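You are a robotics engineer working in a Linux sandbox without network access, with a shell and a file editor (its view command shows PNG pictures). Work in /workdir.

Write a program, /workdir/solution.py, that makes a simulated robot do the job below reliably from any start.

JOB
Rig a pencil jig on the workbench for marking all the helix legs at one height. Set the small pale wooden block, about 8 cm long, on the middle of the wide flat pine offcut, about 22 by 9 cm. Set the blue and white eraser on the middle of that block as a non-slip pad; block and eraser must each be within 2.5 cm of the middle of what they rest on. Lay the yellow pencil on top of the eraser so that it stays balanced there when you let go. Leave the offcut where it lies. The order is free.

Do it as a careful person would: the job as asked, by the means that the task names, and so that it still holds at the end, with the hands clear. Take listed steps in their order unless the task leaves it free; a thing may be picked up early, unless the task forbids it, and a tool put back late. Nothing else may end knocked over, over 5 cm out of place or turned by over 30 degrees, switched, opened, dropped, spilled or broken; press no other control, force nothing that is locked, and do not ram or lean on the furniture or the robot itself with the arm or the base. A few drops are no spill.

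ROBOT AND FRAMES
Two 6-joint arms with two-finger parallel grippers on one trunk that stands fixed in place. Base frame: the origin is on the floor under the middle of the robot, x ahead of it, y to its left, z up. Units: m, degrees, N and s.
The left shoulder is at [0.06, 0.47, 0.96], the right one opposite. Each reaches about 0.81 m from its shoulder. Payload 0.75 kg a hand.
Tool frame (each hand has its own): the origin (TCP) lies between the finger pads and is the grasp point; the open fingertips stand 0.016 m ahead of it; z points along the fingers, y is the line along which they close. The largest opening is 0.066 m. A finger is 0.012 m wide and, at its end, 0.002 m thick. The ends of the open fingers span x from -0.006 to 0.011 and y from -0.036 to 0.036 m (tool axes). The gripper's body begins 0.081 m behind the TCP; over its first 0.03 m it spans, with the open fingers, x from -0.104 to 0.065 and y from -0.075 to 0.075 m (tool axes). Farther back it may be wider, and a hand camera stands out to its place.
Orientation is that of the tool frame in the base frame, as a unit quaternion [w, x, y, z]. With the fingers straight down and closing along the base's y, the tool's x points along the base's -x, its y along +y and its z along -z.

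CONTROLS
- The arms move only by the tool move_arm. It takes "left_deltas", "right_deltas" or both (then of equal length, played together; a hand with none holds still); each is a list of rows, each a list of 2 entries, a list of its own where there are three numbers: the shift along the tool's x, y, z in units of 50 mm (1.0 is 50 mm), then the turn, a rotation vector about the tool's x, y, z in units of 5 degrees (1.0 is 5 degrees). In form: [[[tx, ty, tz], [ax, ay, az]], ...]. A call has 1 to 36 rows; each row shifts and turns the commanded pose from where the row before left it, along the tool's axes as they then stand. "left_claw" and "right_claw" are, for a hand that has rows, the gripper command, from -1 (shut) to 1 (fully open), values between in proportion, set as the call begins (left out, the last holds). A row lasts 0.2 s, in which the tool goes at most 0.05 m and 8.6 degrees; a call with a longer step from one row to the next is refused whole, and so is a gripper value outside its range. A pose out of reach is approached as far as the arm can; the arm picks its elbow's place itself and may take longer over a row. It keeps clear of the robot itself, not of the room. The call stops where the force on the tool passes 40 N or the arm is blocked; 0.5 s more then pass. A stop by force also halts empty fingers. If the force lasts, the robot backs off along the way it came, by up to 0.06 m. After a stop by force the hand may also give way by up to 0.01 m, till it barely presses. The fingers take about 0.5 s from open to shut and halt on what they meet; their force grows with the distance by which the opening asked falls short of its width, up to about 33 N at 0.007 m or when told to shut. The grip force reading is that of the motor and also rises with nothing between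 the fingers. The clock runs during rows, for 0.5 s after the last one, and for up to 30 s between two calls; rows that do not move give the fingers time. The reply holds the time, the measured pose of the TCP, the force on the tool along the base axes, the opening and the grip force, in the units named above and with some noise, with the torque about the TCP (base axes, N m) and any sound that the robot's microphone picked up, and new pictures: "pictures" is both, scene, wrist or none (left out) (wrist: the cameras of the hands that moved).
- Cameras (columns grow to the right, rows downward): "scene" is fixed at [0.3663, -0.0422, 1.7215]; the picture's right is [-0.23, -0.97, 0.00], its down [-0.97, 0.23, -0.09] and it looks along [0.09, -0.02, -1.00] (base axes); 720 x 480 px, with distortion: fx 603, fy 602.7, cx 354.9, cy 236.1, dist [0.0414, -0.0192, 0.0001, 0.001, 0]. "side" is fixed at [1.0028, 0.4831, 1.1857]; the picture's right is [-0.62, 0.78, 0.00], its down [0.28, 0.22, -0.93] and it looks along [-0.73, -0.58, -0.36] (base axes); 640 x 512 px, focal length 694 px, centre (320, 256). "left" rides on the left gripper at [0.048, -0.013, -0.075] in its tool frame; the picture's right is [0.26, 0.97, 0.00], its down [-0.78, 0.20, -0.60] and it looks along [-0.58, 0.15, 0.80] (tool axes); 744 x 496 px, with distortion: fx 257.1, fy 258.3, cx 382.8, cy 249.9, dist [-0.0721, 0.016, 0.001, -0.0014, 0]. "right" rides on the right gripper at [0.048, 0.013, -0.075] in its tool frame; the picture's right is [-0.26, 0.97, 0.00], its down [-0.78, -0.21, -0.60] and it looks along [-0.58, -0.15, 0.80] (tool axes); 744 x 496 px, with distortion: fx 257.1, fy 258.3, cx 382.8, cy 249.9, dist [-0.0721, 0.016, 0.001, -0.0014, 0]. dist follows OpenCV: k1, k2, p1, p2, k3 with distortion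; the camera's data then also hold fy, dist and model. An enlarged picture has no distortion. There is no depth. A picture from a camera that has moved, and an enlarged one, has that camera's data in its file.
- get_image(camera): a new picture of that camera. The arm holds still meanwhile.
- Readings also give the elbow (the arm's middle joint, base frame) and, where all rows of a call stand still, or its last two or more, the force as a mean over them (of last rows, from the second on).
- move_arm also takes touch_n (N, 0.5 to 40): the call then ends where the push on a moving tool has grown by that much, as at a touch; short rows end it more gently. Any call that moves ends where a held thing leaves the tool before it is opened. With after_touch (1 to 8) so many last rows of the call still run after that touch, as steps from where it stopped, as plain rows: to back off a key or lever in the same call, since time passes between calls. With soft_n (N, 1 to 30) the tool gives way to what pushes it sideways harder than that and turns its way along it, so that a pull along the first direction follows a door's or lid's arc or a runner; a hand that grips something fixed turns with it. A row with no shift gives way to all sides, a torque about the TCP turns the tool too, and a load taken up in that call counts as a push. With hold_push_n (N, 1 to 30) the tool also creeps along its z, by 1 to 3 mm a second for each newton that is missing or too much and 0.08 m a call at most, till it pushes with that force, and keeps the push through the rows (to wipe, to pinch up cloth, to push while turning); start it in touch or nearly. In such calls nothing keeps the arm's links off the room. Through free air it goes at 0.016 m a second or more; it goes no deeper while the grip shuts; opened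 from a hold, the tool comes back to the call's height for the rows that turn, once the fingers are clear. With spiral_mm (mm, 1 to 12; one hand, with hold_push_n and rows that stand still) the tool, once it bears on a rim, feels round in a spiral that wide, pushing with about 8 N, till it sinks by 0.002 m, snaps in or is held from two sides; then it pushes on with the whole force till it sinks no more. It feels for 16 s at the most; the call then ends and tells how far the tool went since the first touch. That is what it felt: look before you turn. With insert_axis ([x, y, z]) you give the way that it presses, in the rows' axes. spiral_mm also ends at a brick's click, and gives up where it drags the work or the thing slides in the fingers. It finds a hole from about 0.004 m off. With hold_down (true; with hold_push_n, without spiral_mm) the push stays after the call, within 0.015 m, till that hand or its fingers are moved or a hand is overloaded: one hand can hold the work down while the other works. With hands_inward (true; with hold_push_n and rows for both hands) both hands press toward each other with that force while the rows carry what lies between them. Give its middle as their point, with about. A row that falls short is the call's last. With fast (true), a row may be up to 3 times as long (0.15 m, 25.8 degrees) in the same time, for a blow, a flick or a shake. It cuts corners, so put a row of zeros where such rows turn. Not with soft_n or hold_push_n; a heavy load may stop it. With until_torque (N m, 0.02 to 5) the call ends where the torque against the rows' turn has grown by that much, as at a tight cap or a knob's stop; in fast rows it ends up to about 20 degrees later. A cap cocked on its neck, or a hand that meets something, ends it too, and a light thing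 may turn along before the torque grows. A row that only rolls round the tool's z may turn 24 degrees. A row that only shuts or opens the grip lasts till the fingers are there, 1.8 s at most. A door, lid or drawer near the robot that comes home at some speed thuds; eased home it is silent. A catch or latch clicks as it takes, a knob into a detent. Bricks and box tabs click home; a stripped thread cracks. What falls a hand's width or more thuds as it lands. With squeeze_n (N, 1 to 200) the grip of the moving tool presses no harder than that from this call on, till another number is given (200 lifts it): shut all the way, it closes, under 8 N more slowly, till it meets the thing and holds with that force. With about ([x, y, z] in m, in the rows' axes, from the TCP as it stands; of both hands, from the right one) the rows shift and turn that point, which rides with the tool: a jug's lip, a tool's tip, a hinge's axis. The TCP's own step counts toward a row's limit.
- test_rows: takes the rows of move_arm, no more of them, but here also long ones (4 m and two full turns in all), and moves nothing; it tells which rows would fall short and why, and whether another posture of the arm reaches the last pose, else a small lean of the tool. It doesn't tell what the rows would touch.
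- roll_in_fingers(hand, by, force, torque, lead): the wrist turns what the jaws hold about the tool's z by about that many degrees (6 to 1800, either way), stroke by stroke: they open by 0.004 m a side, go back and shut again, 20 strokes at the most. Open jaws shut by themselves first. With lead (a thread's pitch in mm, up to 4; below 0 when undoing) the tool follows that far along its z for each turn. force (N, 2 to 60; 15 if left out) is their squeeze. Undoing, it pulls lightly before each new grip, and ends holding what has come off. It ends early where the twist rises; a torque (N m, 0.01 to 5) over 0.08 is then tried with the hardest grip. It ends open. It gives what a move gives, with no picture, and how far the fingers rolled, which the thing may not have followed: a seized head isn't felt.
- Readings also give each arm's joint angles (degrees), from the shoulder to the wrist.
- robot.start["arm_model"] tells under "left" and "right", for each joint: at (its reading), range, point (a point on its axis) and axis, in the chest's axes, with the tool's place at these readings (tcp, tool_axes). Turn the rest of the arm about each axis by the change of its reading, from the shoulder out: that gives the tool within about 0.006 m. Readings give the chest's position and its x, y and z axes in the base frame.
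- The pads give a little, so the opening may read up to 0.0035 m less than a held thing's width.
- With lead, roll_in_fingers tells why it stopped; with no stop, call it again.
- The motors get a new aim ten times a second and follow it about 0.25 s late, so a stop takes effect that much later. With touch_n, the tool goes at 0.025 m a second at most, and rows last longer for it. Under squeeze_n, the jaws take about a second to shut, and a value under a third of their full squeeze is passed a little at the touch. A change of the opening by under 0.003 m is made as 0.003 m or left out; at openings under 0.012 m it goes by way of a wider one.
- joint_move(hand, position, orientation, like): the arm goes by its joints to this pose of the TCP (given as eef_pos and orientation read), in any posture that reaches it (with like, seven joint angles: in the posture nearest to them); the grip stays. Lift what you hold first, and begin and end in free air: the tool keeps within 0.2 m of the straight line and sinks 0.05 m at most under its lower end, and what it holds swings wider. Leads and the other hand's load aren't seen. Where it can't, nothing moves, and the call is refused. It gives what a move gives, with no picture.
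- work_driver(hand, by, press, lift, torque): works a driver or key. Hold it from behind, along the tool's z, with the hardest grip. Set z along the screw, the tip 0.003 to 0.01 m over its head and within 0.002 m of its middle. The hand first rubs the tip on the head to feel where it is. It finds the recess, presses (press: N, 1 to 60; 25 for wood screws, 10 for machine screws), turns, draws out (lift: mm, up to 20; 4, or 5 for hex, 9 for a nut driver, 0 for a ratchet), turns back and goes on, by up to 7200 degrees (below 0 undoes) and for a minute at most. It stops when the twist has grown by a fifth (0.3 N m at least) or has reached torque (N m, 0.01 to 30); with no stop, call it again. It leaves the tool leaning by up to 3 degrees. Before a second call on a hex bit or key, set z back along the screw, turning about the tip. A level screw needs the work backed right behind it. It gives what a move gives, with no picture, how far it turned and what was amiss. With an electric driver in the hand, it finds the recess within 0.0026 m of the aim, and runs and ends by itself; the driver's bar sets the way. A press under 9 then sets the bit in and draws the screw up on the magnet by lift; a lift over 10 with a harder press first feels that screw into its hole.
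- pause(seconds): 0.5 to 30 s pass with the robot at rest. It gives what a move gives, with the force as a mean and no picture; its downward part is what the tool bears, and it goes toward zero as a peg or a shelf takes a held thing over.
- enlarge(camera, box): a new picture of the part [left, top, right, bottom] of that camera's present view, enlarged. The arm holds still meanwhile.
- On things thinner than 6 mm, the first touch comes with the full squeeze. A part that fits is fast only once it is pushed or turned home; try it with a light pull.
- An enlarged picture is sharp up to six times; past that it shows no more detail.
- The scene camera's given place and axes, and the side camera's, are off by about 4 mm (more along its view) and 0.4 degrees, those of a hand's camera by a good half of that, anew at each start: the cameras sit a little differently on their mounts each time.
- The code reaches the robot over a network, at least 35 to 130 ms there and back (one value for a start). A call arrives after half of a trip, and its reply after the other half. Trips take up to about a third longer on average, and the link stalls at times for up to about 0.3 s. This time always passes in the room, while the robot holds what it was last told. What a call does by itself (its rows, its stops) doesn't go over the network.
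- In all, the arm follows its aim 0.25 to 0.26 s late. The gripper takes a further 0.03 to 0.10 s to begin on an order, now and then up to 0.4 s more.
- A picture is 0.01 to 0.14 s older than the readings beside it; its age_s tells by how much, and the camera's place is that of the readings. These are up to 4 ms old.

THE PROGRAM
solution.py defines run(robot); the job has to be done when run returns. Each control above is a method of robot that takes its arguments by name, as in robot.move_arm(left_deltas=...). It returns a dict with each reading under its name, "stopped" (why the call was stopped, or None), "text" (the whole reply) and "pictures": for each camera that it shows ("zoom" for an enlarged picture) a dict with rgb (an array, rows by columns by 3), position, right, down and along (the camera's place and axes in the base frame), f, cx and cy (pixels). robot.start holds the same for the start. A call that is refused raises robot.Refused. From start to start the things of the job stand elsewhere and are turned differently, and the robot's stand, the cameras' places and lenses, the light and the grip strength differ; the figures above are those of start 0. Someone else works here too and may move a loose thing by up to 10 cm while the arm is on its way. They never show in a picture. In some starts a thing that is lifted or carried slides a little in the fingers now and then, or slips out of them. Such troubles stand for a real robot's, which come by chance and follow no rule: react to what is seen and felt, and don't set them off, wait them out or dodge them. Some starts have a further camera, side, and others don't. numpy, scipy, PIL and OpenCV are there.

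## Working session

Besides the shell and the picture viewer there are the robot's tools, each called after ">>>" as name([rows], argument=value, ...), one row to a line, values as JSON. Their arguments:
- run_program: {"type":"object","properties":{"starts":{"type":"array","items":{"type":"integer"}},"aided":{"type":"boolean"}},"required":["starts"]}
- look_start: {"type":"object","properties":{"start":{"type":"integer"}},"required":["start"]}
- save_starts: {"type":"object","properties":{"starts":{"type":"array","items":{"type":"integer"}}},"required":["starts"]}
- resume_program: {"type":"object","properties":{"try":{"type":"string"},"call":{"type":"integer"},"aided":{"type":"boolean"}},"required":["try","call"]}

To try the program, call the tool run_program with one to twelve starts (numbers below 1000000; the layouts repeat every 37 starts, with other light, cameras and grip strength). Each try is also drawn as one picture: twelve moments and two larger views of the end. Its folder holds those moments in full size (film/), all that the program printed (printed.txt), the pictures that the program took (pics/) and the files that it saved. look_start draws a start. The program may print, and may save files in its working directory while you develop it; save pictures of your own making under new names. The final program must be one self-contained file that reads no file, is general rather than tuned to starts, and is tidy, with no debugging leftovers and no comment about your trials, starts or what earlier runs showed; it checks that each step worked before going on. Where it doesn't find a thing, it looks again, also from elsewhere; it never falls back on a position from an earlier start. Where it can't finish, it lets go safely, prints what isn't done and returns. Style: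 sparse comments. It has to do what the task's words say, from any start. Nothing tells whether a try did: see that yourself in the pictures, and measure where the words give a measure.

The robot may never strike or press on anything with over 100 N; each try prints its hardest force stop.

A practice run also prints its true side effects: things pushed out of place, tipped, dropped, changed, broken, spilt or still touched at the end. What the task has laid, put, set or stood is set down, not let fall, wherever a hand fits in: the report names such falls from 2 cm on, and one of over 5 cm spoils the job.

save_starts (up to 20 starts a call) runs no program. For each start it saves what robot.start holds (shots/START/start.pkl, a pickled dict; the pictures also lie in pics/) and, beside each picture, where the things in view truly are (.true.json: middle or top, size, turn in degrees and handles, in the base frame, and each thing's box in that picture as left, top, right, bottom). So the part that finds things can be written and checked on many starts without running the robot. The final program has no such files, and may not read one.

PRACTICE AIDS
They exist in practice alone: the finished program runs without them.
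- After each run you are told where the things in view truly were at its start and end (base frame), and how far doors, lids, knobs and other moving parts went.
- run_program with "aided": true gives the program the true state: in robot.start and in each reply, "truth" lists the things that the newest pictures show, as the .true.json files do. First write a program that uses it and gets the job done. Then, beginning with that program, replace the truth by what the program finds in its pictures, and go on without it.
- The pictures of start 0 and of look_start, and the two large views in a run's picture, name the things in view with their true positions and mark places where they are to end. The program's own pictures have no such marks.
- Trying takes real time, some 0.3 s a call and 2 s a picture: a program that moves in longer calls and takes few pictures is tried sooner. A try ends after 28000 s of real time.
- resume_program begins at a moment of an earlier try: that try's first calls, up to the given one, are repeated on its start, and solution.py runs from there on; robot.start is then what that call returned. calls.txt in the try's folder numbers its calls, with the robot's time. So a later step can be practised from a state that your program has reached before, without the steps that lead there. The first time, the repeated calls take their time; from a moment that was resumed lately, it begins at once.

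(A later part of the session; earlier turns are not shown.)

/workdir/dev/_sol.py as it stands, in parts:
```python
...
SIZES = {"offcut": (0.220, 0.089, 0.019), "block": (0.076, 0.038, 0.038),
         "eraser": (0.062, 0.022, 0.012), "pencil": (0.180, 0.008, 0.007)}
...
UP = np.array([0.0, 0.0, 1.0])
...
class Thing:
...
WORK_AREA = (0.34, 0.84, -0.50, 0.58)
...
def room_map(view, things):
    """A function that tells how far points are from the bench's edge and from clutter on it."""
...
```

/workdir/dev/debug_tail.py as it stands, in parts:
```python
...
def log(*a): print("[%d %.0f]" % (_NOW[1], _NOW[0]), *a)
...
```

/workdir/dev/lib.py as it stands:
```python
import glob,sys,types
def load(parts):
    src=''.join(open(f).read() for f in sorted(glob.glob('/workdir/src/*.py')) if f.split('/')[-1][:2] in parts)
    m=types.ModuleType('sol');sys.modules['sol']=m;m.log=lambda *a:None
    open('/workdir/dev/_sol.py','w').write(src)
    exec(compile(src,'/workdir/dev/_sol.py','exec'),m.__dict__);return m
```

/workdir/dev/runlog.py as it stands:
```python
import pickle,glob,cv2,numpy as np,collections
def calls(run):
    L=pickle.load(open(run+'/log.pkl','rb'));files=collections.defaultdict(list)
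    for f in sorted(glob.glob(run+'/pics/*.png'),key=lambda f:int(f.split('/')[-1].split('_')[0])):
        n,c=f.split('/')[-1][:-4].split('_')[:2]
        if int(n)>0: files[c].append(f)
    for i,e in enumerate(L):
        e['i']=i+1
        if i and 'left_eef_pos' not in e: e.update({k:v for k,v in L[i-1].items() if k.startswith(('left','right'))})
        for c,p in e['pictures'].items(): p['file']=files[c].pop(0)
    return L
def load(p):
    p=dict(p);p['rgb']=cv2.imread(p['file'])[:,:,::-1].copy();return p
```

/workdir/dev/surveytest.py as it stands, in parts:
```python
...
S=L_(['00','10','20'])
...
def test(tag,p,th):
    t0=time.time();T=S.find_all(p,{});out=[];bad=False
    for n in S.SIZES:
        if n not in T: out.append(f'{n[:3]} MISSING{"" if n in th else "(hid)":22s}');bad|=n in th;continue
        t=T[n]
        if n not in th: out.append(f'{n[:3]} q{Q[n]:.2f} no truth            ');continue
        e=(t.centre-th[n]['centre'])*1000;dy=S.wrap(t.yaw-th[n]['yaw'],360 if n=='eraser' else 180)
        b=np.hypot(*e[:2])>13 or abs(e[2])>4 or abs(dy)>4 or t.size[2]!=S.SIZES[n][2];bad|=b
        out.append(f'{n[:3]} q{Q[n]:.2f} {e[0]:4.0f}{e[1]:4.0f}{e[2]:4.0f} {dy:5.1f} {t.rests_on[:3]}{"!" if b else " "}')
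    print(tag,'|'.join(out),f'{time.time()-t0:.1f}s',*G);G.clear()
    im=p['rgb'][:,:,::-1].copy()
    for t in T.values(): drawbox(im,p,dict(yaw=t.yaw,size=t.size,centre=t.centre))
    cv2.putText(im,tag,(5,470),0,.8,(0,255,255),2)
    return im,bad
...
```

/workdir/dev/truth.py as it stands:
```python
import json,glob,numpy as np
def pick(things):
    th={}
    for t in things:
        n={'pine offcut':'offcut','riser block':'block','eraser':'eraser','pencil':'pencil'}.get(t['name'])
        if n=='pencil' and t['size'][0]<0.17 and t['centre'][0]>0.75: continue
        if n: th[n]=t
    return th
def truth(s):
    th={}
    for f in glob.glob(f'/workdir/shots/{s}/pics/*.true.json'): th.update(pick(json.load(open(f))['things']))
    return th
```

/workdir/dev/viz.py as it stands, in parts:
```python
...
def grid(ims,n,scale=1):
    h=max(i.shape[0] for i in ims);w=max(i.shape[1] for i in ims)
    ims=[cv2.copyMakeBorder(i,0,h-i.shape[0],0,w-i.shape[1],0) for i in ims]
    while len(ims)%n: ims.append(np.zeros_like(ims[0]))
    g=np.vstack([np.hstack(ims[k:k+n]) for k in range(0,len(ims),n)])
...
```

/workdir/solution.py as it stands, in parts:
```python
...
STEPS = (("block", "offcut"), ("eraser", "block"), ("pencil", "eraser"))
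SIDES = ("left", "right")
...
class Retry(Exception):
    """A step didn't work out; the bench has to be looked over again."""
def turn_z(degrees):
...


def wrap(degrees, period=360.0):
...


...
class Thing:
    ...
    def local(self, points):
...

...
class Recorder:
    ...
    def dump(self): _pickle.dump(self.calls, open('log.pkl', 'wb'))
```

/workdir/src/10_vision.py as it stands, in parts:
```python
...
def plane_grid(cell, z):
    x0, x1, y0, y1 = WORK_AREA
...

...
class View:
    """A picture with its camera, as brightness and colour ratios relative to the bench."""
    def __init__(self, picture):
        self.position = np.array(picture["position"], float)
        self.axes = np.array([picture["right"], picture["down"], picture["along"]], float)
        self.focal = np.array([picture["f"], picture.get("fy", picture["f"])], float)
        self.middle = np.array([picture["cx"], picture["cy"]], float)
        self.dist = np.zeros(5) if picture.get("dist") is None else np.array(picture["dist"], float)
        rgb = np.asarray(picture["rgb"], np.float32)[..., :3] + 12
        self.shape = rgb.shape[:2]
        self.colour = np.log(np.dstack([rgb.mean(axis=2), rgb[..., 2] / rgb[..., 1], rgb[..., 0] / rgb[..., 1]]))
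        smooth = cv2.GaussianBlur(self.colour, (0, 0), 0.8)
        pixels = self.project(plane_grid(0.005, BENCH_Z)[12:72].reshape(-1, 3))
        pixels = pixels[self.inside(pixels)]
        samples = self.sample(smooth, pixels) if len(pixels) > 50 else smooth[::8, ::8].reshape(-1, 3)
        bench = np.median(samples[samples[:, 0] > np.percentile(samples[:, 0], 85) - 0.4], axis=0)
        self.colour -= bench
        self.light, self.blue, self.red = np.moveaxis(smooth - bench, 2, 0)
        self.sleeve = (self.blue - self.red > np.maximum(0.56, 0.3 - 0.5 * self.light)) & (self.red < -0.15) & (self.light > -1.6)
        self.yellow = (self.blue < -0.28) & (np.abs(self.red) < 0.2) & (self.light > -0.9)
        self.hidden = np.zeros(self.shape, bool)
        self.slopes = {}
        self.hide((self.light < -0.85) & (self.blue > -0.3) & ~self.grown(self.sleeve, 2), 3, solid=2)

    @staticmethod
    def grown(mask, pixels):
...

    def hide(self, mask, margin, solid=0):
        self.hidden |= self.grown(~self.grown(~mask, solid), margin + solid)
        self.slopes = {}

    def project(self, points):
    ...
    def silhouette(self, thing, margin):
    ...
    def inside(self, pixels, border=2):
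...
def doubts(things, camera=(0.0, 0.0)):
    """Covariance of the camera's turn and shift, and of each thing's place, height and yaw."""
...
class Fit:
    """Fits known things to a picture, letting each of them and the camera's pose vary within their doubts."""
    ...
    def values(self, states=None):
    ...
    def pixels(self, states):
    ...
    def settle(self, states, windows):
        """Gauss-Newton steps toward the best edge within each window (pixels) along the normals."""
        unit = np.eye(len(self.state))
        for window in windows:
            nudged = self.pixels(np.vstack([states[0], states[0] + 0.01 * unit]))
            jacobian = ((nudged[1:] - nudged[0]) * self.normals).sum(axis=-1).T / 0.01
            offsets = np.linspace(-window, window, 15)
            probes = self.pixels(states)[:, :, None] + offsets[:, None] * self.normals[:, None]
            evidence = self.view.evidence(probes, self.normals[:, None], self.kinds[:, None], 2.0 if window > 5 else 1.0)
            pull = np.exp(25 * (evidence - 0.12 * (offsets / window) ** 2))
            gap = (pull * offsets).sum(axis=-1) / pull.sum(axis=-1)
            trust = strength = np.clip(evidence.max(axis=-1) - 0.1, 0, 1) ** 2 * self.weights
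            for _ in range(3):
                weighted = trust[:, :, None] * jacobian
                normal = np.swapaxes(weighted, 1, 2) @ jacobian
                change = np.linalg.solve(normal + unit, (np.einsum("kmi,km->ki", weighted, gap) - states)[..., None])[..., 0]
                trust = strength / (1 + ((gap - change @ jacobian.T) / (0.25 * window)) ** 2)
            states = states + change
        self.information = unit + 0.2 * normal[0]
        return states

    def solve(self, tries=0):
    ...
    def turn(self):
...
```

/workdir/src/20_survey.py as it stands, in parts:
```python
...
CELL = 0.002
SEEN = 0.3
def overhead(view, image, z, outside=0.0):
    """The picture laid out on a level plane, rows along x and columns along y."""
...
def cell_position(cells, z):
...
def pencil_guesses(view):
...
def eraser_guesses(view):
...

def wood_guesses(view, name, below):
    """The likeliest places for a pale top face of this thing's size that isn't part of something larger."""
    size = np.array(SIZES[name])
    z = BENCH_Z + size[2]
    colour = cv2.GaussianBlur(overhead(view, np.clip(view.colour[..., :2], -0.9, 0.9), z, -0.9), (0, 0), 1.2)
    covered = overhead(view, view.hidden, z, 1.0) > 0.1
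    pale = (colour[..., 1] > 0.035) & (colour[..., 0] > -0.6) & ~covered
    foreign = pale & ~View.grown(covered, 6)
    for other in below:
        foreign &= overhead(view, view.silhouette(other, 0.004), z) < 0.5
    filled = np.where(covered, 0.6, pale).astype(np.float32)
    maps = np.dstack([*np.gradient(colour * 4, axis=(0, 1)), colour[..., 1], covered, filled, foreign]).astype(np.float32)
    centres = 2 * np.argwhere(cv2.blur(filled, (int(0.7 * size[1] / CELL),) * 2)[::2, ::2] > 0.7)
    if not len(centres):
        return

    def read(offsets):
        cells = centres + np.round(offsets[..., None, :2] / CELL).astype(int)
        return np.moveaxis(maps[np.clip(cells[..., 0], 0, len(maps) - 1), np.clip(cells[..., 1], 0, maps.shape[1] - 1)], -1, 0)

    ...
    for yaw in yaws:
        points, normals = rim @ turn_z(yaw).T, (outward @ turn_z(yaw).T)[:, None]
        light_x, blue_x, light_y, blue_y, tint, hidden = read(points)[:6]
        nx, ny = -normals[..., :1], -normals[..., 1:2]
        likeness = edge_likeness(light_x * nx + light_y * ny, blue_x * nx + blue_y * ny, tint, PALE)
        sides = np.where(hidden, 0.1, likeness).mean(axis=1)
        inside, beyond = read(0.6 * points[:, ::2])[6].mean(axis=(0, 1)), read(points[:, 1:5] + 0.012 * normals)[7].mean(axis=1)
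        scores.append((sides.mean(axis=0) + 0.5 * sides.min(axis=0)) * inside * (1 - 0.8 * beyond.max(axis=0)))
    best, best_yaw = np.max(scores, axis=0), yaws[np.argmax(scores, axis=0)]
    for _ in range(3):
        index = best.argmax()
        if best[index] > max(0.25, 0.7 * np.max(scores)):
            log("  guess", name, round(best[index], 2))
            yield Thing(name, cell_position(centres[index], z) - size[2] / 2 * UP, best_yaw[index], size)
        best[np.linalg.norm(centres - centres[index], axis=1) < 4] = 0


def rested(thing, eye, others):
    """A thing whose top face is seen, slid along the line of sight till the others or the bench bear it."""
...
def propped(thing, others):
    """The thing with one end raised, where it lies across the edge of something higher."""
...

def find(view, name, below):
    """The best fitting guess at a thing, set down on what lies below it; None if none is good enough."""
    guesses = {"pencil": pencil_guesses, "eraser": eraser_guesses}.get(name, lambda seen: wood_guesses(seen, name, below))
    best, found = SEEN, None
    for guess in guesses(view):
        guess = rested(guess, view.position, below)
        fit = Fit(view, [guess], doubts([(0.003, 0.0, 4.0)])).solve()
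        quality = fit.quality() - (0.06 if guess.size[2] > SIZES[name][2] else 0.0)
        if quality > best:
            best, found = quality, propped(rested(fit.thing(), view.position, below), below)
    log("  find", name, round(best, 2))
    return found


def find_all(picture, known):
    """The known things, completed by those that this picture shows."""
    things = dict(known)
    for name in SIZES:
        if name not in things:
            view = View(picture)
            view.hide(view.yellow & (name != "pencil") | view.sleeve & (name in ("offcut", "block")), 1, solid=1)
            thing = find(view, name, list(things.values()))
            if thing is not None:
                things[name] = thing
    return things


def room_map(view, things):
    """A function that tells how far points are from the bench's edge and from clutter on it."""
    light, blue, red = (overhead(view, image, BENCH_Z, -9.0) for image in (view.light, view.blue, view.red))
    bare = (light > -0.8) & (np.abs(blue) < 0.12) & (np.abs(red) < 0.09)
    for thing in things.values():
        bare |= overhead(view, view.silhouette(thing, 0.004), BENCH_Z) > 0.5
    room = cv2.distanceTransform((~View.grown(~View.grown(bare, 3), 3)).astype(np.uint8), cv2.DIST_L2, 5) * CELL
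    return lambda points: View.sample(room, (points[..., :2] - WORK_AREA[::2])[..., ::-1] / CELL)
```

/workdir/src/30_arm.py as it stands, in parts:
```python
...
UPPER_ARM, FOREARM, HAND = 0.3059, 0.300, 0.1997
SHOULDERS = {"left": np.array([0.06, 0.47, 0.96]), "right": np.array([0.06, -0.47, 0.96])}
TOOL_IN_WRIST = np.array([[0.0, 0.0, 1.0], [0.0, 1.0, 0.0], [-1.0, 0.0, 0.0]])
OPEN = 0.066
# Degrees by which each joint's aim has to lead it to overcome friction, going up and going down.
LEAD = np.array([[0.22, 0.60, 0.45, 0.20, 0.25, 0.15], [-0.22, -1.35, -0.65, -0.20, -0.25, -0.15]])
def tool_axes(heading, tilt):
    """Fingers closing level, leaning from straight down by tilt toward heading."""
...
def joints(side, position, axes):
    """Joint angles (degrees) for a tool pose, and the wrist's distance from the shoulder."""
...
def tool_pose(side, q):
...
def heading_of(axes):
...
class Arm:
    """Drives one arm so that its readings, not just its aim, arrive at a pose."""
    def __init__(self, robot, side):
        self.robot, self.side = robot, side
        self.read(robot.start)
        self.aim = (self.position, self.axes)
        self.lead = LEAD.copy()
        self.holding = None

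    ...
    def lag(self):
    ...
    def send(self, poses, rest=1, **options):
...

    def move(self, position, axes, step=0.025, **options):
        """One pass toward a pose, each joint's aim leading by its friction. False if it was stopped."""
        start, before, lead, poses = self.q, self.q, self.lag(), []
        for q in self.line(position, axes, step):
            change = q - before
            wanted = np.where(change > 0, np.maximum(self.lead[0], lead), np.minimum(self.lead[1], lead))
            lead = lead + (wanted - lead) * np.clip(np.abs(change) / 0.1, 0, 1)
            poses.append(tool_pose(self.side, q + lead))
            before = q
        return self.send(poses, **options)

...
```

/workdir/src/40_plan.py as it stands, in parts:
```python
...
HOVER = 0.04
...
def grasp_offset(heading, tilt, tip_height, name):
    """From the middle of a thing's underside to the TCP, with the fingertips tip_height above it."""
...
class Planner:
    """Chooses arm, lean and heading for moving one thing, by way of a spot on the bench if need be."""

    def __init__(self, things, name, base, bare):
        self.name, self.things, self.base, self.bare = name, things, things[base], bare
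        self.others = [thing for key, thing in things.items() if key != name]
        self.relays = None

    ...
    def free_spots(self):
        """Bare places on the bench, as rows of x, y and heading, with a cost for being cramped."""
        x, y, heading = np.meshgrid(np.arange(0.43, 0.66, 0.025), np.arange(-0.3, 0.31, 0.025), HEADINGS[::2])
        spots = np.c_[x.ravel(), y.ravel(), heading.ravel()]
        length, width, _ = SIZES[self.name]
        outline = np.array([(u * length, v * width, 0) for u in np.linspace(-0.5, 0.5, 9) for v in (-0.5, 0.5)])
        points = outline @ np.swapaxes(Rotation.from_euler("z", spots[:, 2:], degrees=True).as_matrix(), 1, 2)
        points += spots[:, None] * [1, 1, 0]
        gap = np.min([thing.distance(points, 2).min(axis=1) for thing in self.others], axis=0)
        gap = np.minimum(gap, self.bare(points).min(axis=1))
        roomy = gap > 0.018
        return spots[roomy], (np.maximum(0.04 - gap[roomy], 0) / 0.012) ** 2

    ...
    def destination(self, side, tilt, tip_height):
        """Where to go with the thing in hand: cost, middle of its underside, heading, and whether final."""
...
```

```bash
cd /workdir; python - <<'E'
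p='src/20_survey.py';s=open(p).read()
s=s.replace('''    covered = overhead(view, view.hidden, z, 1.0) > 0.1
''','''    covered = View.grown(overhead(view, view.hidden, z, 1.0) > 0.1, 1)
''')
s=s.replace('''    for other in below:
        foreign &= overhead(view, view.silhouette(other, 0.004), z) < 0.5
    filled = np.where(covered, 0.6, pale).astype(np.float32)
''','''    filled = np.where(covered, 0.8, pale).astype(np.float32)
    for other in below:
        own = overhead(view, view.silhouette(other, 0.0), z) > 0.5
        foreign &= ~View.grown(own, 2)
        covered |= View.grown(own, 2) & View.grown(~own, 3)
''')
s=s.replace('''    for _ in range(3):
        index = best.argmax()
        if best[index] > max(0.25, 0.7 * np.max(scores)):
            log("  guess", name, round(best[index], 2))
            yield Thing(name, cell_position(centres[index], z) - size[2] / 2 * UP, best_yaw[index], size)
        best[np.linalg.norm(centres - centres[index], axis=1) < 4] = 0
''','''    index = best.argmax()
''')
s=s.replace('''    best, best_yaw = np.max(scores, axis=0), yaws[np.argmax(scores, axis=0)]
    index = best.argmax()
''','''    turn, index = np.unravel_index(np.argmax(scores), np.shape(scores))
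    log("  guess", name, round(float(np.max(scores)), 2))
    if np.max(scores) > least:
        yield Thing(name, cell_position(centres[index], z) - size[2] / 2 * UP, yaws[turn], size)
''')
s=s.replace('''def wood_guesses(view, name, below):
    """The likeliest places''','''def wood_guesses(view, name, below, least):
    """The likeliest place''')
a=s.index("def find(view");b=s.index("def room_map")
s=s[:a]+'''def best_fit(view, guesses, below):
    """The best fitting guess, set down on what lies below it; None if none is good enough."""
    best, found = SEEN, None
    for guess in guesses:
        fit = Fit(view, [rested(guess, view.position, below)], doubts([(0.003, 0.0, 4.0)])).solve()
        quality = fit.quality() - (0.06 if guess.size[2] > SIZES[guess.name][2] else 0.0)
        if quality > best:
            best, found = quality, propped(rested(fit.thing(), view.position, below), below)
    log("  find", found and found.name, round(best, 2))
    return found


def find_all(picture, known, earlier):
    """The known things, completed by those that this picture shows."""
    things, view = dict(known), View(picture)

    def below(*names):
        return [things[name] for name in names if things.get(name)]

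    def note(name, guesses, *bearers):
        things[name] = things.get(name) or best_fit(view, guesses, below(*bearers))

    pencil = best_fit(view, pencil_guesses(view), [])
    view.hide(view.yellow & view.silhouette(pencil, 0.003) if pencil else False, 1)
    eraser = best_fit(view, eraser_guesses(view), [])
    unmasked = view.hidden.copy()
    view.hide(view.silhouette(eraser, 0.0) if eraser else False, 1)
    note("offcut", wood_guesses(view, "offcut", [], 0.45))

    # From above, the block hardly shows once the eraser lies on it.
    block = earlier.get("block")
    capped = eraser and block and rested(eraser, view.position, [block]).rests_on == "block"
    note("block", wood_guesses(view, "block", below("offcut"), 0.75 if capped else 0.45), "offcut")
    if not things["block"] and capped:
        things["block"] = block
    elif not things["block"] and eraser and rested(eraser, view.position, below("offcut")).rests_on == "offcut":
        tall = replace(eraser, centre=eraser.centre - SIZES["block"][2] / 2 * UP, size=eraser.size + SIZES["block"][2] * UP)
        tall = rested(tall, view.position, below("offcut"))
        things["block"] = replace(tall, name="block", centre=tall.centre - eraser.size[2] / 2 * UP, size=np.array(SIZES["block"]))

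    view.hidden = unmasked
    view.hide(False, 0)
    note("eraser", eraser_guesses(view), "offcut", "block")
    view = View(picture)
    note("pencil", pencil_guesses(view), "offcut", "block", "eraser")
    return {name: thing for name, thing in things.items() if thing}


'''+s[b:]
open(p,'w').write(s)
p='src/10_vision.py';s=open(p).read()
s=s.replace('''        self.hidden |= self.grown(~self.grown(~mask, solid), margin + solid)
''','''        self.hidden |= self.grown(~self.grown(~mask, solid), margin + solid)
''')
open(p,'w').write(s)
E
python - <<'E'
p='/workdir/src/20_survey.py';s=open(p).read()
a=s.index("def find_all");b=s.index("def room_map")
s=s[:a]+'''def view_without(picture, *things):
    view = View(picture)
    for thing in filter(None, things):
        view.hide(view.silhouette(thing, 0.0005), 1)
    return view


def block_beneath(eraser, eye, offcut):
    size = np.array(SIZES["block"])
    stack = rested(replace(eraser, centre=eraser.centre - size[2] / 2 * UP, size=eraser.size + size[2] * UP), eye, [offcut])
    if stack.rests_on == "offcut":
        return replace(stack, name="block", centre=stack.centre - eraser.size[2] / 2 * UP, size=size)
    return None


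def find_all(picture, known, last_block):
    """The known things, completed by those that this picture shows."""
    things = dict(known)

    def add(name, view, guesses):
        below = [things[other] for other in list(SIZES)[:list(SIZES).index(name)] if things.get(other)]
        things[name] = things.get(name) or best_fit(view, guesses, below)

    whole = View(picture)
    pencil = best_fit(whole, pencil_guesses(whole), [])
    under_pencil = view_without(picture, pencil)
    eraser = best_fit(under_pencil, eraser_guesses(whole), [])
    wood = view_without(picture, pencil, eraser)
    add("offcut", wood, wood_guesses(wood, "offcut", None, 0.45))

    # From above, the block hardly shows once the eraser lies on it.
    capped = eraser and last_block and rested(eraser, whole.position, [last_block]).rests_on == "block"
    add("block", wood, wood_guesses(wood, "block", things["offcut"], 0.75 if capped else 0.45))
    if eraser and things["offcut"] and not things["block"]:
        things["block"] = last_block if capped else block_beneath(eraser, whole.position, things["offcut"])
    add("eraser", under_pencil, eraser_guesses(whole))
    add("pencil", whole, pencil_guesses(whole))
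    return {name: thing for name, thing in things.items() if thing}


'''+s[b:]
s=s.replace("def wood_guesses(view, name, below, least):","def wood_guesses(view, name, offcut, least):").replace('''    for other in below:
        own = overhead(view, view.silhouette(other, 0.0), z) > 0.5''','''    if offcut:
        own = overhead(view, view.silhouette(offcut, 0.0), z) > 0.5''')
open(p,'w').write(s)
E
cd dev; sed -i "s/T=S.find_all(p,{})/T=S.find_all(p,{},LAST.get('b') if tag[0]=='0' and not FORGET else None);LAST['b']=T.get('block')/; s/^G=\[\]/G=[];LAST={};import os;FORGET=os.environ.get('FORGET')/; s/Q\[n\]/Q.get(n,0)/g; s/G.clear()/G.clear();Q.clear()/; s/np.hypot(\*e\[:2\])>13/np.hypot(*e[:2])>17/" surveytest.py; python surveytest.py $(seq 0 36) | awk '{printf "%s:%s%s ", $1,$NF,($0~/!|MISS/?"!!!":"")}'; echo; python surveytest.py  005_start0 005_start2 | sed 's/ ben //g';  FORGET=1 python surveytest.py  005_start0 005_start2 | sed 's/ ben //g' | sed -n '3p;11,13p'
```

```text
0:1.19 1:0.73 2:1.08 3:0.98 4:1.07 5:0.62 6:0.71 7:0.78 8:1.03 9:1.12!!! 10:0.64 11:1.05 12:0.53 13:1.15 14:0.98 15:1.14 16:1.17 17:0.72 18:1.15 19:1.14 20:0.84 21:0.96 22:0.82 23:0.91 24:1.16 25:1.17 26:0.45 27:0.91 28:1.11 29:1.18 30:1.19 31:0.87 32:1.1 33:0.47 34:0.74 35:0.85 36:1.18 
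005_start0   3 off q0.79   -2   4   1   0.4|blo q0.79   -1   5   0   0.4|era q0.63   -1   4   0   0.7|pen q0.64   -2   6   1   0.6 1.6s 1.17
005_start0  40 off q0.78   -2   4   1   0.5|blo q0.65   -2   4   0   0.5 off |era q0.63   -1   4   0   0.7|pen q0.64   -2   6   1   0.6 1.6s 0.9
005_start0  76 off q0.78   -2   4   1   0.5|blo q0.00   -2   4   0   0.5 off |era q0.61   -3   4   0   0.6 blo |pen q0.64   -2   6   1   0.6 1.6s 0.6
005_start0 104 off q0.78   -2   4   1   0.5|blo q0.00   -2   4   0   0.5 off |era q0.61   -3   4   0   0.6 blo |pen q0.66   -1   5   1   0.9 1.6s 0.6
005_start0 125 off q0.78   -2   4   1   0.5|blo q0.00   -2   4   0   0.5 off |era q0.61   -3   4   0   0.6 blo |pen q0.65   -0   4   1   0.7 1.6s 0.6
005_start2   3 off q0.78   -3   2   1   0.5|blo q0.81   -3   1   0   0.1|era q0.64   -3   1   0   1.7|pen q0.51   -2   2   1   0.6 1.1s 1.14
005_start2  36 off q0.78   -3   2   1   0.5|blo q0.80   -3   2   0   0.5|era q0.64   -3   1   0   1.6|pen q0.51   -2   2   1   0.6 1.0s 1.1
005_start2  77 off q0.76   -3   2   1   0.5|blo q0.69   -3   1   0   2.6 off |era q0.64   -3   1   0   1.6|pen q0.51   -2   2   1   0.6 1.1s 0.78
005_start2 100 off q0.76   -3   2   1   0.5|blo q0.69   -3   1   0   2.7 off |era q0.64   -3   1   0   1.6|pen q0.51   -2   2   1   0.6 1.0s 0.78
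005_start2 139 off q0.76   -3   2   1   0.5|blo q0.69   -3   1   0   2.6 off |era q0.61   -3   0   0  -0.2|pen q0.51   -3   2   1   0.6 1.1s 0.77
005_start2 172 off q0.76   -3   2   1   0.5|blo q0.00   -3   1   0   2.6 off |era q0.58   -2   1   0   0.4 blo |pen q0.51   -2   2   1   0.6 1.0s 0.43
005_start2 197 off MISSING                      |blo MISSING                      |era q0.54   20   2 -57 -169.4 ben!|pen MISSING                       1.0s 0.33
005_start2 213 off q0.76   -3   2   1   0.5|blo q0.00   -0  -5   0  -7.8 off!|era q0.42   -4  -5   0   0.2 blo |pen q0.60   -2   1   1   0.1 era  1.0s 0.4
005_start0  76 off q0.78   -2   4   1   0.5|blo q0.78  212-330 -19 -25.7 ben!|era q0.60    3   8 -38   0.5 off!|pen q0.64   -2   6   1   0.6 1.5s 0.6
005_start2 172 off q0.76   -3   2   1   0.5|blo q0.00    3   3   0  -7.6 off!|era q0.58   -2   1   0   0.4 blo |pen q0.51   -2   2   1   0.6 1.1s 0.43
005_start2 197 off MISSING                      |blo MISSING                      |era q0.54   20   2 -57 -169.4 ben!|pen MISSING                       1.1s 0.33
005_start2 213 off q0.76   -3   2   1   0.5|blo q0.00   -0  -5   0  -7.8 off!|era q0.42   -4  -5   0   0.2 blo |pen q0.60   -2   1   1   0.1 era  1.0s 0.4
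```

```bash
cd /workdir/dev; python surveytest.py 9 12 26 33 | sed 's/ ben //g'; python - <<'E'
from surveytest import *
ims=[]
for s,c in ((9,'pencil'),(12,'block'),(26,'block'),(33,'block'),(10,'block'),(0,None)):
    p=pickle.load(open(f'/workdir/shots/{s}/start.pkl','rb'))['pictures']['scene'];v=S.View(p)
    c=np.array(truth(s)[c]['centre'] if c else [.73,-.29,.82]);i,j=((c[:2]-S.WORK_AREA[::2])/S.CELL).astype(int)
    o=S.overhead(v,p['rgb'].astype(np.float32),.838)[...,::-1].astype(np.uint8)
    col=cv2.GaussianBlur(S.overhead(v,np.clip(v.colour[...,:2],-.9,.9),.838,-.9),(0,0),1.2)
    m=np.dstack([(col[...,1]>.035)&(col[...,0]>-.6),S.overhead(v,v.hidden,.838,1.)>.1,np.clip(col[...,1]*5+.3,0,1)]).astype(np.float32)
    f=lambda a:cv2.resize(np.pad(a,((50,50),(50,50),(0,0)))[i:i+100,j:j+100],None,fx=3,fy=3,interpolation=cv2.INTER_NEAREST)
    ims.append(np.vstack([f(o),f((m*255).astype(np.uint8))]))
cv2.imwrite('o2.png',grid(ims,6))
E
```

```text
  9 off MISSING                      |blo q0.78   -5   2   0  -0.2|era q0.64   -6   1   0   0.3|pen q0.67   -3   3   1   0.3 2.8s 1.12
 12 off q0.82   -7   3   1  -0.3|blo q0.80   -7   4   0  -3.0|era q0.58   -7   4   0  -0.1|pen q0.61   -7   5   1  -0.2 4.8s 0.53
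 26 off q0.81   -1   3   1   0.2|blo q0.79   -1   3   0  -0.4|era q0.63   -1   3   0   0.1|pen q0.59   -2   3   1  -0.1 3.2s 0.45
 33 off q0.82    5  -2   1  -0.5|blo q0.58    5  -2   0  -0.1|era q0.62    4  -2   0   1.3|pen q0.58    3  -2   1  -0.3 3.2s 0.47
```

View /workdir/dev/o2.png

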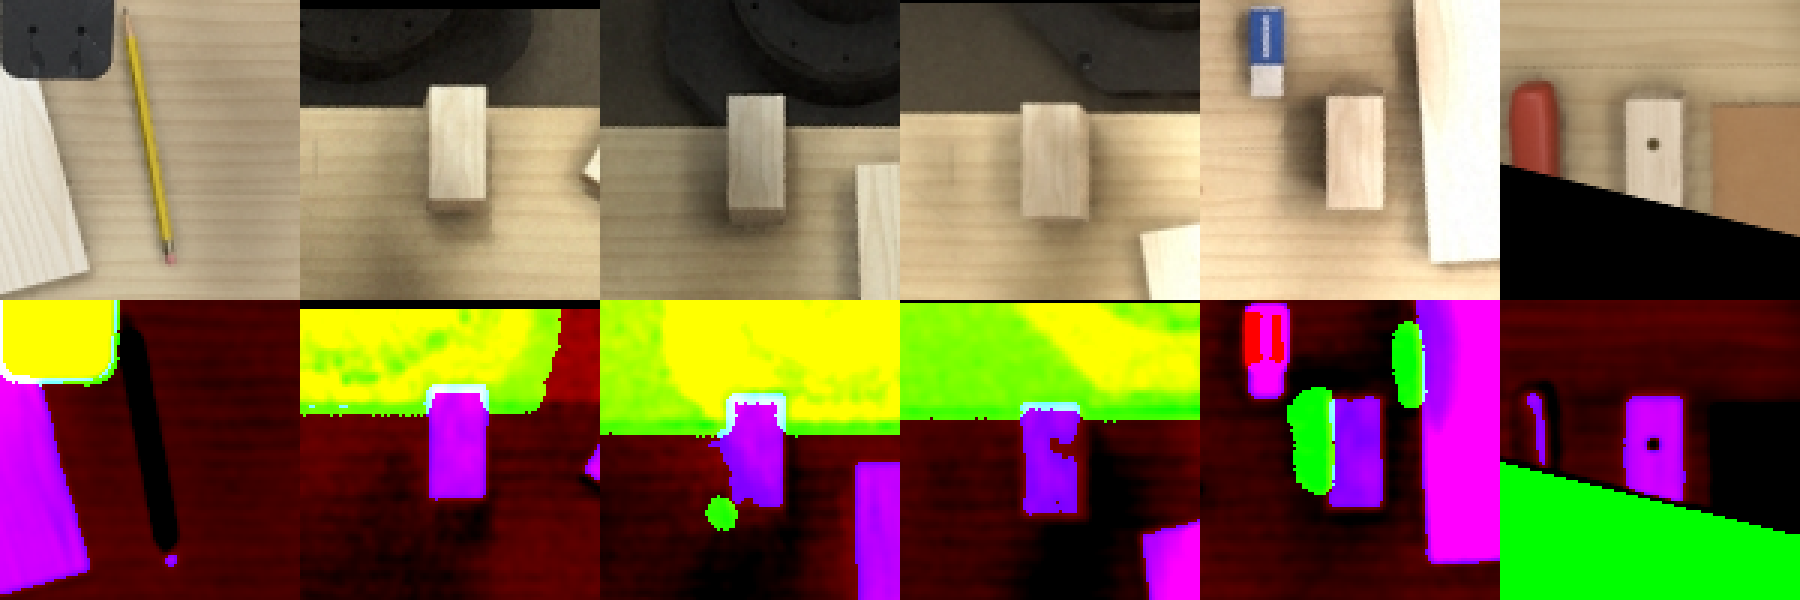

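```bash
cd /workdir; python - <<'E'
p='src/10_vision.py';s=open(p).read()
s=s.replace('''        self.hide((self.light < -0.85) & (self.blue > -0.3) & ~self.grown(self.sleeve, 2), 3, solid=2)
''','')
s=s.replace('''    def hide(self, mask, margin, solid=0):
        self.hidden |= self.grown(~self.grown(~mask, solid), margin + solid)
        self.slopes = {}
''','''    def hide(self, mask, margin):
        self.hidden |= self.grown(mask, margin)
        self.slopes = {}

    def hide_fingers(self):
        dark = (self.light < -0.85) & (self.blue > -0.3) & ~self.grown(self.sleeve, 2)
        self.hide(~self.grown(~dark, 2), 5)
''')
open(p,'w').write(s)
p='src/20_survey.py';s=open(p).read()
s=s.replace('''    covered = View.grown(overhead(view, view.hidden, z, 1.0) > 0.1, 1)
''','''    unseen = ~view.inside(view.project(plane_grid(CELL, z)))
    covered = View.grown(unseen | (overhead(view, view.hidden, z) > 0.1), 1)
''')
s=s.replace("foreign = pale & ~View.grown(covered, 6)","foreign = pale & ~View.grown(covered, 2) | unseen")
s=s.replace("filled = np.where(covered, 0.8, pale)","filled = np.where(covered & ~unseen, 0.8, pale)")
open(p,'w').write(s)
E
cd dev;  python surveytest.py $(seq 0 36) | awk '{printf "%s:%s%s ", $1,$NF,($0~/!|MISS/?"!!!":"")}'; echo; FORGET=1 python surveytest.py  005_start0 005_start2 | sed 's/ ben //g'
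```

```text
0:1.19!!! 1:1.11 2:1.08 3:0.98 4:1.07 5:0.62 6:1.13 7:1.1 8:1.03 9:1.12!!! 10:0.98 11:1.05 12:1.0 13:1.15 14:0.98 15:1.14 16:1.17 17:1.11!!! 18:1.15 19:1.14 20:1.04 21:0.96 22:1.07 23:0.91 24:1.16 25:1.17 26:1.14 27:0.91 28:1.11 29:1.18 30:1.19 31:1.16 32:1.1 33:0.9 34:0.99!!! 35:1.12 36:1.18 
005_start0   3 off q0.79   -2   4   1   0.4|blo q0.79   -1   5   0   0.4|era q0.63   -1   4   0   0.7|pen q0.64   -2   6   1   0.6 1.1s 1.17
005_start0  40 off q0.78   -2   4   1   0.5|blo q0.65   -2   4   0   0.5 off |era q0.63   -1   4   0   0.7|pen q0.64   -2   6   1   0.6 1.0s 0.9
005_start0  76 off q0.78   -2   4   1   0.5|blo q0.44   -3   5   0   0.2 off |era q0.61   -3   4   0   0.6 blo |pen q0.64   -2   6   1   0.6 1.0s 0.46
005_start0 104 off q0.78   -2   4   1   0.5|blo q0.44   -3   5   0   0.3 off |era q0.61   -3   4   0   0.6 blo |pen q0.66   -1   5   1   0.9 1.0s 0.46
005_start0 125 off q0.78   -2   4   1   0.5|blo q0.44   -3   5   0   0.2 off |era q0.61   -3   4   0   0.6 blo |pen q0.65   -0   4   1   0.7 1.1s 0.46
005_start2   3 off q0.78   -3   2   1   0.5|blo q0.81   -3   1   0   0.1|era q0.64   -3   1   0   1.7|pen q0.51   -2   2   1   0.6 1.2s 1.14
005_start2  36 off q0.78   -3   2   1   0.5|blo q0.80   -3   2   0   0.5|era q0.64   -3   1   0   1.6|pen q0.51   -2   2   1   0.6 1.2s 1.1
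005_start2  77 off q0.76   -3   2   1   0.5|blo q0.69   -3   1   0   2.6 off |era q0.64   -3   1   0   1.6|pen q0.51   -2   2   1   0.6 1.0s 0.78
005_start2 100 off q0.76   -3   2   1   0.5|blo q0.69   -3   1   0   2.7 off |era q0.64   -3   1   0   1.6|pen q0.51   -2   2   1   0.6 0.7s 0.78
005_start2 139 off q0.76   -3   2   1   0.5|blo q0.69   -3   1   0   2.6 off |era q0.61   -3   0   0  -0.2|pen q0.51   -3   2   1   0.6 0.8s 0.77
005_start2 172 off q0.76   -3   2   1   0.5|blo q0.00    3   3   0  -7.6 off!|era q0.58   -2   1   0   0.4 blo |pen q0.51   -2   2   1   0.6 0.8s 0.43
005_start2 197 off MISSING                      |blo MISSING                      |era q0.52   20   3 -57 -169.6 ben!|pen MISSING                       0.8s 0.33
005_start2 213 off q0.76   -3   2   1   0.5|blo q0.00   -0  -5   0  -7.8 off!|era q0.42   -4  -5   0   0.2 blo |pen q0.60   -2   1   1   0.1 era  1.0s 0.4
```

```bash
cd /workdir; python - <<'E'
p='src/30_arm.py';s=open(p).read()
a=s.index("    def move(self, position")
s=s[:a]+'''    def course(self, position, axes, step):
        """Aims along the way to a pose, each joint's aim leading by its friction."""
        before, lead, poses = self.q, self.lag(), []
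        for q in self.line(position, axes, step):
            change = q - before
            wanted = np.where(change > 0, np.maximum(LEAD[0], lead), np.minimum(LEAD[1], lead))
            lead = lead + (wanted - lead) * np.clip(np.abs(change) / 0.1, 0, 1)
            poses.append(tool_pose(self.side, q + lead))
            before = q
        return poses

    def within_reach(self, position, axes):
        inward = (SHOULDERS[self.side] - position + HAND * axes[:, 2]) * [1, 1, 0]
        excess = max(joints(self.side, position, axes)[1] - MOST_REACH, 0.0)
        return position + excess * inward / np.linalg.norm(inward)

    def go(self, position, axes, step=0.025, tolerance=0.012):
        position = self.within_reach(position, axes)
        for _ in range(4):
            free = self.send(self.course(position, axes, step))
            self.check_hold()
            log("  go", self.side, "err", ((self.position - position) * 1000).round(1), "reach %.3f" % joints(self.side, position, axes)[1], "lag", self.lag().round(2), self.reply[self.side + "_wrist_force"], self.width)
            if free and np.linalg.norm(position - self.position) < tolerance:
                return
            step = min(step, 0.01)
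        raise Retry(f"the {self.side} arm doesn't get to its place")

    def grip(self, width, **options):
        self.send([], rest=5, **{self.side + "_claw": float(np.clip(2 * width / OPEN - 1, -1, 1))}, **options)

    def check_hold(self):
        if self.holding and self.width < 0.4 * min(SIZES[self.holding][1:]):
            name, self.holding = self.holding, None
            raise Retry(f"the {name} isn't in the fingers")

    def lower(self, position, axes):
        """Creeps down toward position. Gives the height at which something bore the hand up, if any."""
        heights = [self.position[2]]
        for pose in self.course(position, axes, CREEP):
            free = self.send([pose], rest=0)
            self.check_hold()
            heights.append(self.position[2])
            log("  lower", ((self.position - position) * 1000).round(1), self.lag().round(2), self.reply[self.side + "_wrist_force"])
            stalled = len(heights) > 3 and heights[-4] - heights[-1] < 0.7 * CREEP
            if stalled or not free or (len(heights) - 1) * CREEP - heights[0] + heights[-1] > 0.012:
                return min(heights[max(-3, -len(heights))], heights[-1] + 0.001)
        return None

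    def ease(self, height):
        """Takes the push off what the hand bears on, and goes on till the hand is at this height."""
        q, lead = self.q, LEAD.mean(axis=0)
        for _ in range(16):
            self.send([tool_pose(self.side, q + lead)], rest=0)
            self.check_hold()
            log("  ease %.1f" % ((self.position[2] - height) * 1000), self.lag().round(2), self.reply[self.side + "_wrist_force"])
            if self.position[2] > height - 0.0004:
                return
            lead[1] -= 0.25 if lead[1] > -0.8 else 0.12
'''
s=s.replace("        self.lead = LEAD.copy()\n","").replace("OPEN = 0.066\n","OPEN, CREEP, MOST_REACH = 0.066, 0.002, 0.587\n")
open(p,'w').write(s)

p='src/10_vision.py';s=open(p).read()
s+='''
    def as_read(self, point):
        return self.turn() @ (point - self.pivot) + self.pivot + self.values()[3:6]
'''
open(p,'w').write(s)

p='src/40_plan.py';s=open(p).read()
s=s.replace("self.name, self.things, self.base, self.bare = name, things, things[base], bare","self.name, self.things, self.base, self.room = name, things, things[base], room").replace("def __init__(self, things, name, base, bare):","def __init__(self, things, name, base, room):").replace("self.bare(points)","self.room(points)")
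open(p,'w').write(s)
E
cat > src/50_job.py <<'E'


# ---------------------------------------------------------------- the job

TRAVEL_Z = 0.95
SQUEEZE = 20.0
MOST_MOVES = 16


class Sight:
    """Follows from look to look where the things lie as one arm's readings would have it."""

    def __init__(self, robot, arm, things):
        self.robot, self.arm, self.things = robot, arm, things
        self.covariance = doubts([(0.002, 0.001, 2.5) if thing.rests_on != "an edge" else (0.004, 0.006, 5.0)
                                  for thing in things], camera=(3.5, 0.009))
        self.mean = np.zeros(len(self.covariance))
        self.fit = None

    def take_last(self):
        """The last thing leaves the bench with the hand, which is about to change its posture."""
        self.things, self.mean = self.things[:-1], self.mean[:-4] * 0.7
        self.covariance = self.covariance[:-4, :-4] + doubts([(0.0, 0.0, 0.0)] * len(self.things), camera=(2.5, 0.006))

    def look(self, name=None, held=None):
        """Takes a picture; raises Retry if it shows that the named thing isn't in its place."""
        view = View(self.robot.get_image(camera=self.arm.side)["pictures"][self.arm.side])
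        view.hide_fingers()
        if held:
            view.hide(view.silhouette(held, 0.004) | view.yellow & (held.name == "pencil"), 3)
        covariance = self.covariance + doubts([(0.0007, 0.0003, 0.7)] * len(self.things), camera=(0.6, 0.0015))
        self.fit = Fit(view, self.things, covariance, self.mean, self.arm.position).solve(tries=2000)
        self.mean, self.covariance = self.fit.values(), self.fit.covariance()
        log_look(self, name)
        if name is None:
            return None
        index = [thing.name for thing in self.things].index(name)
        if self.fit.quality(index) < 0.25:
            raise Retry(f"the {name} isn't where it was")
        return self.fit.thing(index)


def in_place(thing, base):
    along, across, _ = np.abs(base.local(thing.centre))
    if thing.rests_on != base.name or thing.size[2] > SIZES[thing.name][2]:
        return False
    if thing.name == "pencil":
        return along < base.size[0] / 2 - 0.005 and across < base.size[1] / 2 - 0.002
    return np.hypot(along, across) < 0.019 and across < base.size[1] / 2 - 0.007


class Job:
    def __init__(self, robot):
        self.robot = robot
        self.arms = {side: Arm(robot, side) for side in SIDES}
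        self.things, self.room = {}, None

    def park(self, arm):
        place = np.array([0.33, np.sign(SHOULDERS[arm.side][1]) * 0.52, 1.0])
        if np.linalg.norm(arm.position - place) > 0.04:
            if arm.position[2] < TRAVEL_Z - 0.02:
                arm.go(np.r_[arm.position[:2], TRAVEL_Z], arm.axes, 0.015, tolerance=0.02)
            arm.go(place, tool_axes(0, 10), 0.04, tolerance=0.03)

    def survey(self):
        picture = self.robot.get_image(camera="scene")["pictures"]["scene"]
        things = find_all(picture, {}, self.things.get("block"))
        log_survey(things)
        if len(things) < len(SIZES):
            raise Retry("can't see the " + " and the ".join(name for name in SIZES if name not in things))
        self.things, self.room = things, room_map(View(picture), things)

    def unfinished(self):
        return [(name, base) for name, base in STEPS if not in_place(self.things[name], self.things[base])]

    def pick(self, arm, sight, thing, grasp):
        def pose(seen):
            heading = grasp.heading + seen.yaw - thing.yaw
            underside = np.r_[seen.centre[:2], seen.foot]
            return underside + grasp_offset(heading, grasp.tilt, grasp.depth, thing.name), tool_axes(heading, grasp.tilt)

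        goal, axes = pose(thing)
        arm.grip(grasp.opening)
        arm.go(np.r_[goal[:2] - 0.02 * turn_z(grasp.heading)[:2, 0], max(goal[2] + 0.09, TRAVEL_Z - 0.02)], axes, 0.04)
        for height in (0.05, 0.022, 0.008):
            goal, axes = pose(sight.look(thing.name))
            arm.go(goal + height * UP, axes, 0.01 if height > 0.01 else 0.004)
        goal, axes = pose(sight.look(thing.name))
        thin = thing.name != "block"
        beyond = (0.018 if thing.rests_on == "bench" else grasp.depth + 0.002) if thin else 0.0
        contact = arm.lower(goal - beyond * UP, axes)
        log("  contact", contact and round((contact - goal[2] + grasp.depth) * 1000, 1))
        if contact is not None:
            if contact > goal[2] + 0.008:
                raise Retry(f"the fingers met something above the {thing.name}")
            arm.ease(contact + (grasp.depth if thing.name == "eraser" else -0.001))
        arm.grip(0.0, squeeze_n=SQUEEZE)
        log("  grip", arm.width, ((arm.position - goal) * 1000).round(1))
        arm.holding = thing.name
        arm.check_hold()
        return arm.position - grasp_offset(heading_of(axes), grasp.tilt, grasp.depth, thing.name)

    def release(self, arm, goal, axes, opening):
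        """Sets the held thing down by touch and lets go."""
        contact = arm.lower(goal - 0.025 * UP, axes)
        log("  contact", contact and round((contact - goal[2]) * 1000, 1))
        if contact is None:
            raise Retry(f"nothing bears the {arm.holding}")
        arm.ease(contact + 0.0006)
        log("  release", ((arm.position - goal) * 1000).round(1))
        arm.holding = None
        arm.grip(opening)
        arm.go(arm.position + 0.035 * UP, axes, 0.007)

    def transfer(self, name, base):
        planner = Planner(self.things, name, base, self.room)
        thing, grasp = self.things[name], planner.grasp()
        if grasp is None:
            raise Retry(f"there is no way to take the {name}")
        _, spot, heading, final = planner.destination(grasp.side, grasp.tilt, grasp.depth)
        log("PLAN", name, grasp.side, "heading %.0f skew %.0f tilt %.0f" % (grasp.heading, wrap(grasp.heading - thing.yaw, 180), grasp.tilt), grasp.opening, "->", spot, heading, final, "cost %.1f" % planner.cost)
        arm = self.arms[grasp.side]
        sight = Sight(self.robot, arm, planner.others + [thing])
        self.pick(arm, sight, thing, grasp)
        sight.take_last()

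        start, start_axes = arm.position, arm.axes
        offset, axes = grasp_offset(heading, grasp.tilt, grasp.depth, name), tool_axes(heading, grasp.tilt)
        level = max(max(other.top for other in planner.others) + 0.035, spot[2] + HOVER, thing.foot + 0.03) + offset[2]
        arm.go(np.r_[start[:2], level], start_axes, 0.012)
        try:
            goal = spot + offset
            arm.go(np.r_[goal[:2], level + 0.005], axes)
            for height in (0.022, 0.008):
                now = heading_of(arm.axes)
                middle = arm.position - grasp_offset(now, grasp.tilt, grasp.depth, name) + thing.size[2] / 2 * UP
                seen = sight.look(base if final else None, Thing(name, middle, now, thing.size))
                goal = (np.r_[seen.centre[:2], seen.top] if final else sight.fit.as_read(spot)) + offset
                arm.go(goal + height * UP, axes, 0.008 if height > 0.01 else 0.004)
            self.release(arm, goal, axes, max(grasp.opening, 0.05))
        finally:
            if arm.holding:
                arm.go(np.r_[arm.position[:2], level], arm.axes, 0.012)
                arm.go(np.r_[start[:2], level], start_axes)
                arm.go(start + 0.02 * UP, start_axes, 0.01)
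                self.release(arm, start, start_axes, grasp.opening)

    def run(self):
        for _ in range(MOST_MOVES):
            try:
                for arm in self.arms.values():
                    self.park(arm)
                self.survey()
                if not self.unfinished():
                    print("The jig is rigged.")
                    return
                self.transfer(*self.unfinished()[0])
            except Retry as trouble:
                print(f"Trying again: {trouble}.")
        print("Not done.")


def run(robot):
    Job(robot).run()
E
cat > dev/debug_tail.py <<'E'

import pickle as _pickle
np.set_printoptions(suppress=True, precision=4, linewidth=220)
_NOW = [0.0, 0]
_TRUTH = {}
_REC = []
def log(*a): print("[%d %.0f]" % (_NOW[1], _NOW[0]), *a)
def _truth(things):
    th = {}
    for t in things or []:
        n = {'pine offcut': 'offcut', 'riser block': 'block', 'eraser': 'eraser', 'pencil': 'pencil'}.get(t['name'])
        if n and not (n == 'pencil' and t['size'][0] < 0.17 and t['centre'][0] > 0.75): th[n] = t
    return th
def log_survey(things):
    out = []
    for n, t in things.items():
        e = ((t.centre - _TRUTH[n]['centre']) * 1000).round().astype(int).tolist() if n in _TRUTH else ''
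        out.append(f"{n} {t.centre.round(3)} {t.yaw:.0f} on {t.rests_on} {e}")
    log("SURVEY", " | ".join(out))
def log_look(sight, name):
    f = sight.fit; v = f.values(); arm = sight.arm
    _REC[-1]['fit'] = dict(pixels=f.pixels(f.state[None])[0] if len(f.points) else [], prior=f.pixels(0 * f.state[None])[0] if len(f.points) else [], hidden=np.packbits(f.view.hidden),
                           things=[vars(t) for t in f.things], mean=f.mean, spread=f.spread, pivot=f.pivot, values=v, name=name, holding=arm.holding)
    held = ''
    if arm.holding in _TRUTH:
        t = _TRUTH[arm.holding]; held = f"held {(turn_z(heading_of(arm.axes)).T @ (np.array(t['centre']) - arm.position) * 1000).round(1)} {np.round(t['size'], 3)}"
    log("LOOK", name, "rot", np.degrees(v[:3]).round(1), "t", (v[3:6] * 1000).round(1), " ".join(f"{t.name[:3]} {f.quality(i):.2f}" for i, t in enumerate(f.things)), held)
class Recorder:
    def __init__(self, robot):
        self._r = robot; self.start = robot.start; self.Refused = robot.Refused
    def __getattr__(self, name):
        f = getattr(self._r, name)
        def call(**kw):
            r = f(**kw)
            _NOW[:] = r.get('time', _NOW[0]), _NOW[1] + 1
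            e = {k: v for k, v in r.items() if k not in ('pictures', 'text')}
            e['pictures'] = {c: {k: v for k, v in p.items() if k != 'rgb'} for c, p in (r.get('pictures') or {}).items()}
            e['call'] = name; e['kw'] = kw
            if e['pictures']: _TRUTH.clear(); _TRUTH.update(_truth(r.get('truth')))
            if r.get('stopped'): log("STOPPED", r['stopped'])
            for line in r.get('text', '').split('\n'):
                if any(w in line.lower() for w in ('sound', 'hear', 'thud', 'microph', 'short')): log("TEXT", line)
            _REC.append(e)
            return r
        return call
_run = run
_print = print
import sys as _sys
_LOG = []
def print(*a):
    line = " ".join(str(x) for x in a); _LOG.append(line)
    if not line.startswith("[") or any(w in line for w in ("STOPPED", "TEXT")): _print(line)
def run(robot):
    try: _run(Recorder(robot))
    finally:
        _pickle.dump(_REC, open('log.pkl', 'wb')); open('log.txt', 'w').write("\n".join(_LOG) + "\n")
E
cat > dev/build.py <<'E'
import glob,sys,re
src=''.join(open(f).read() for f in sorted(glob.glob('/workdir/src/*.py')))
if sys.argv[1]=='debug': src+=open('/workdir/dev/debug_tail.py').read()
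else: src=re.sub(r'(?m)^ +log(_\w+)?\(.*\n','',src)
compile(src,'solution.py','exec')
open('/workdir/solution.py','w').write(src);print(len(src.split('\n')),'lines')
E
python dev/build.py debug
```

```text
1095 lines
```

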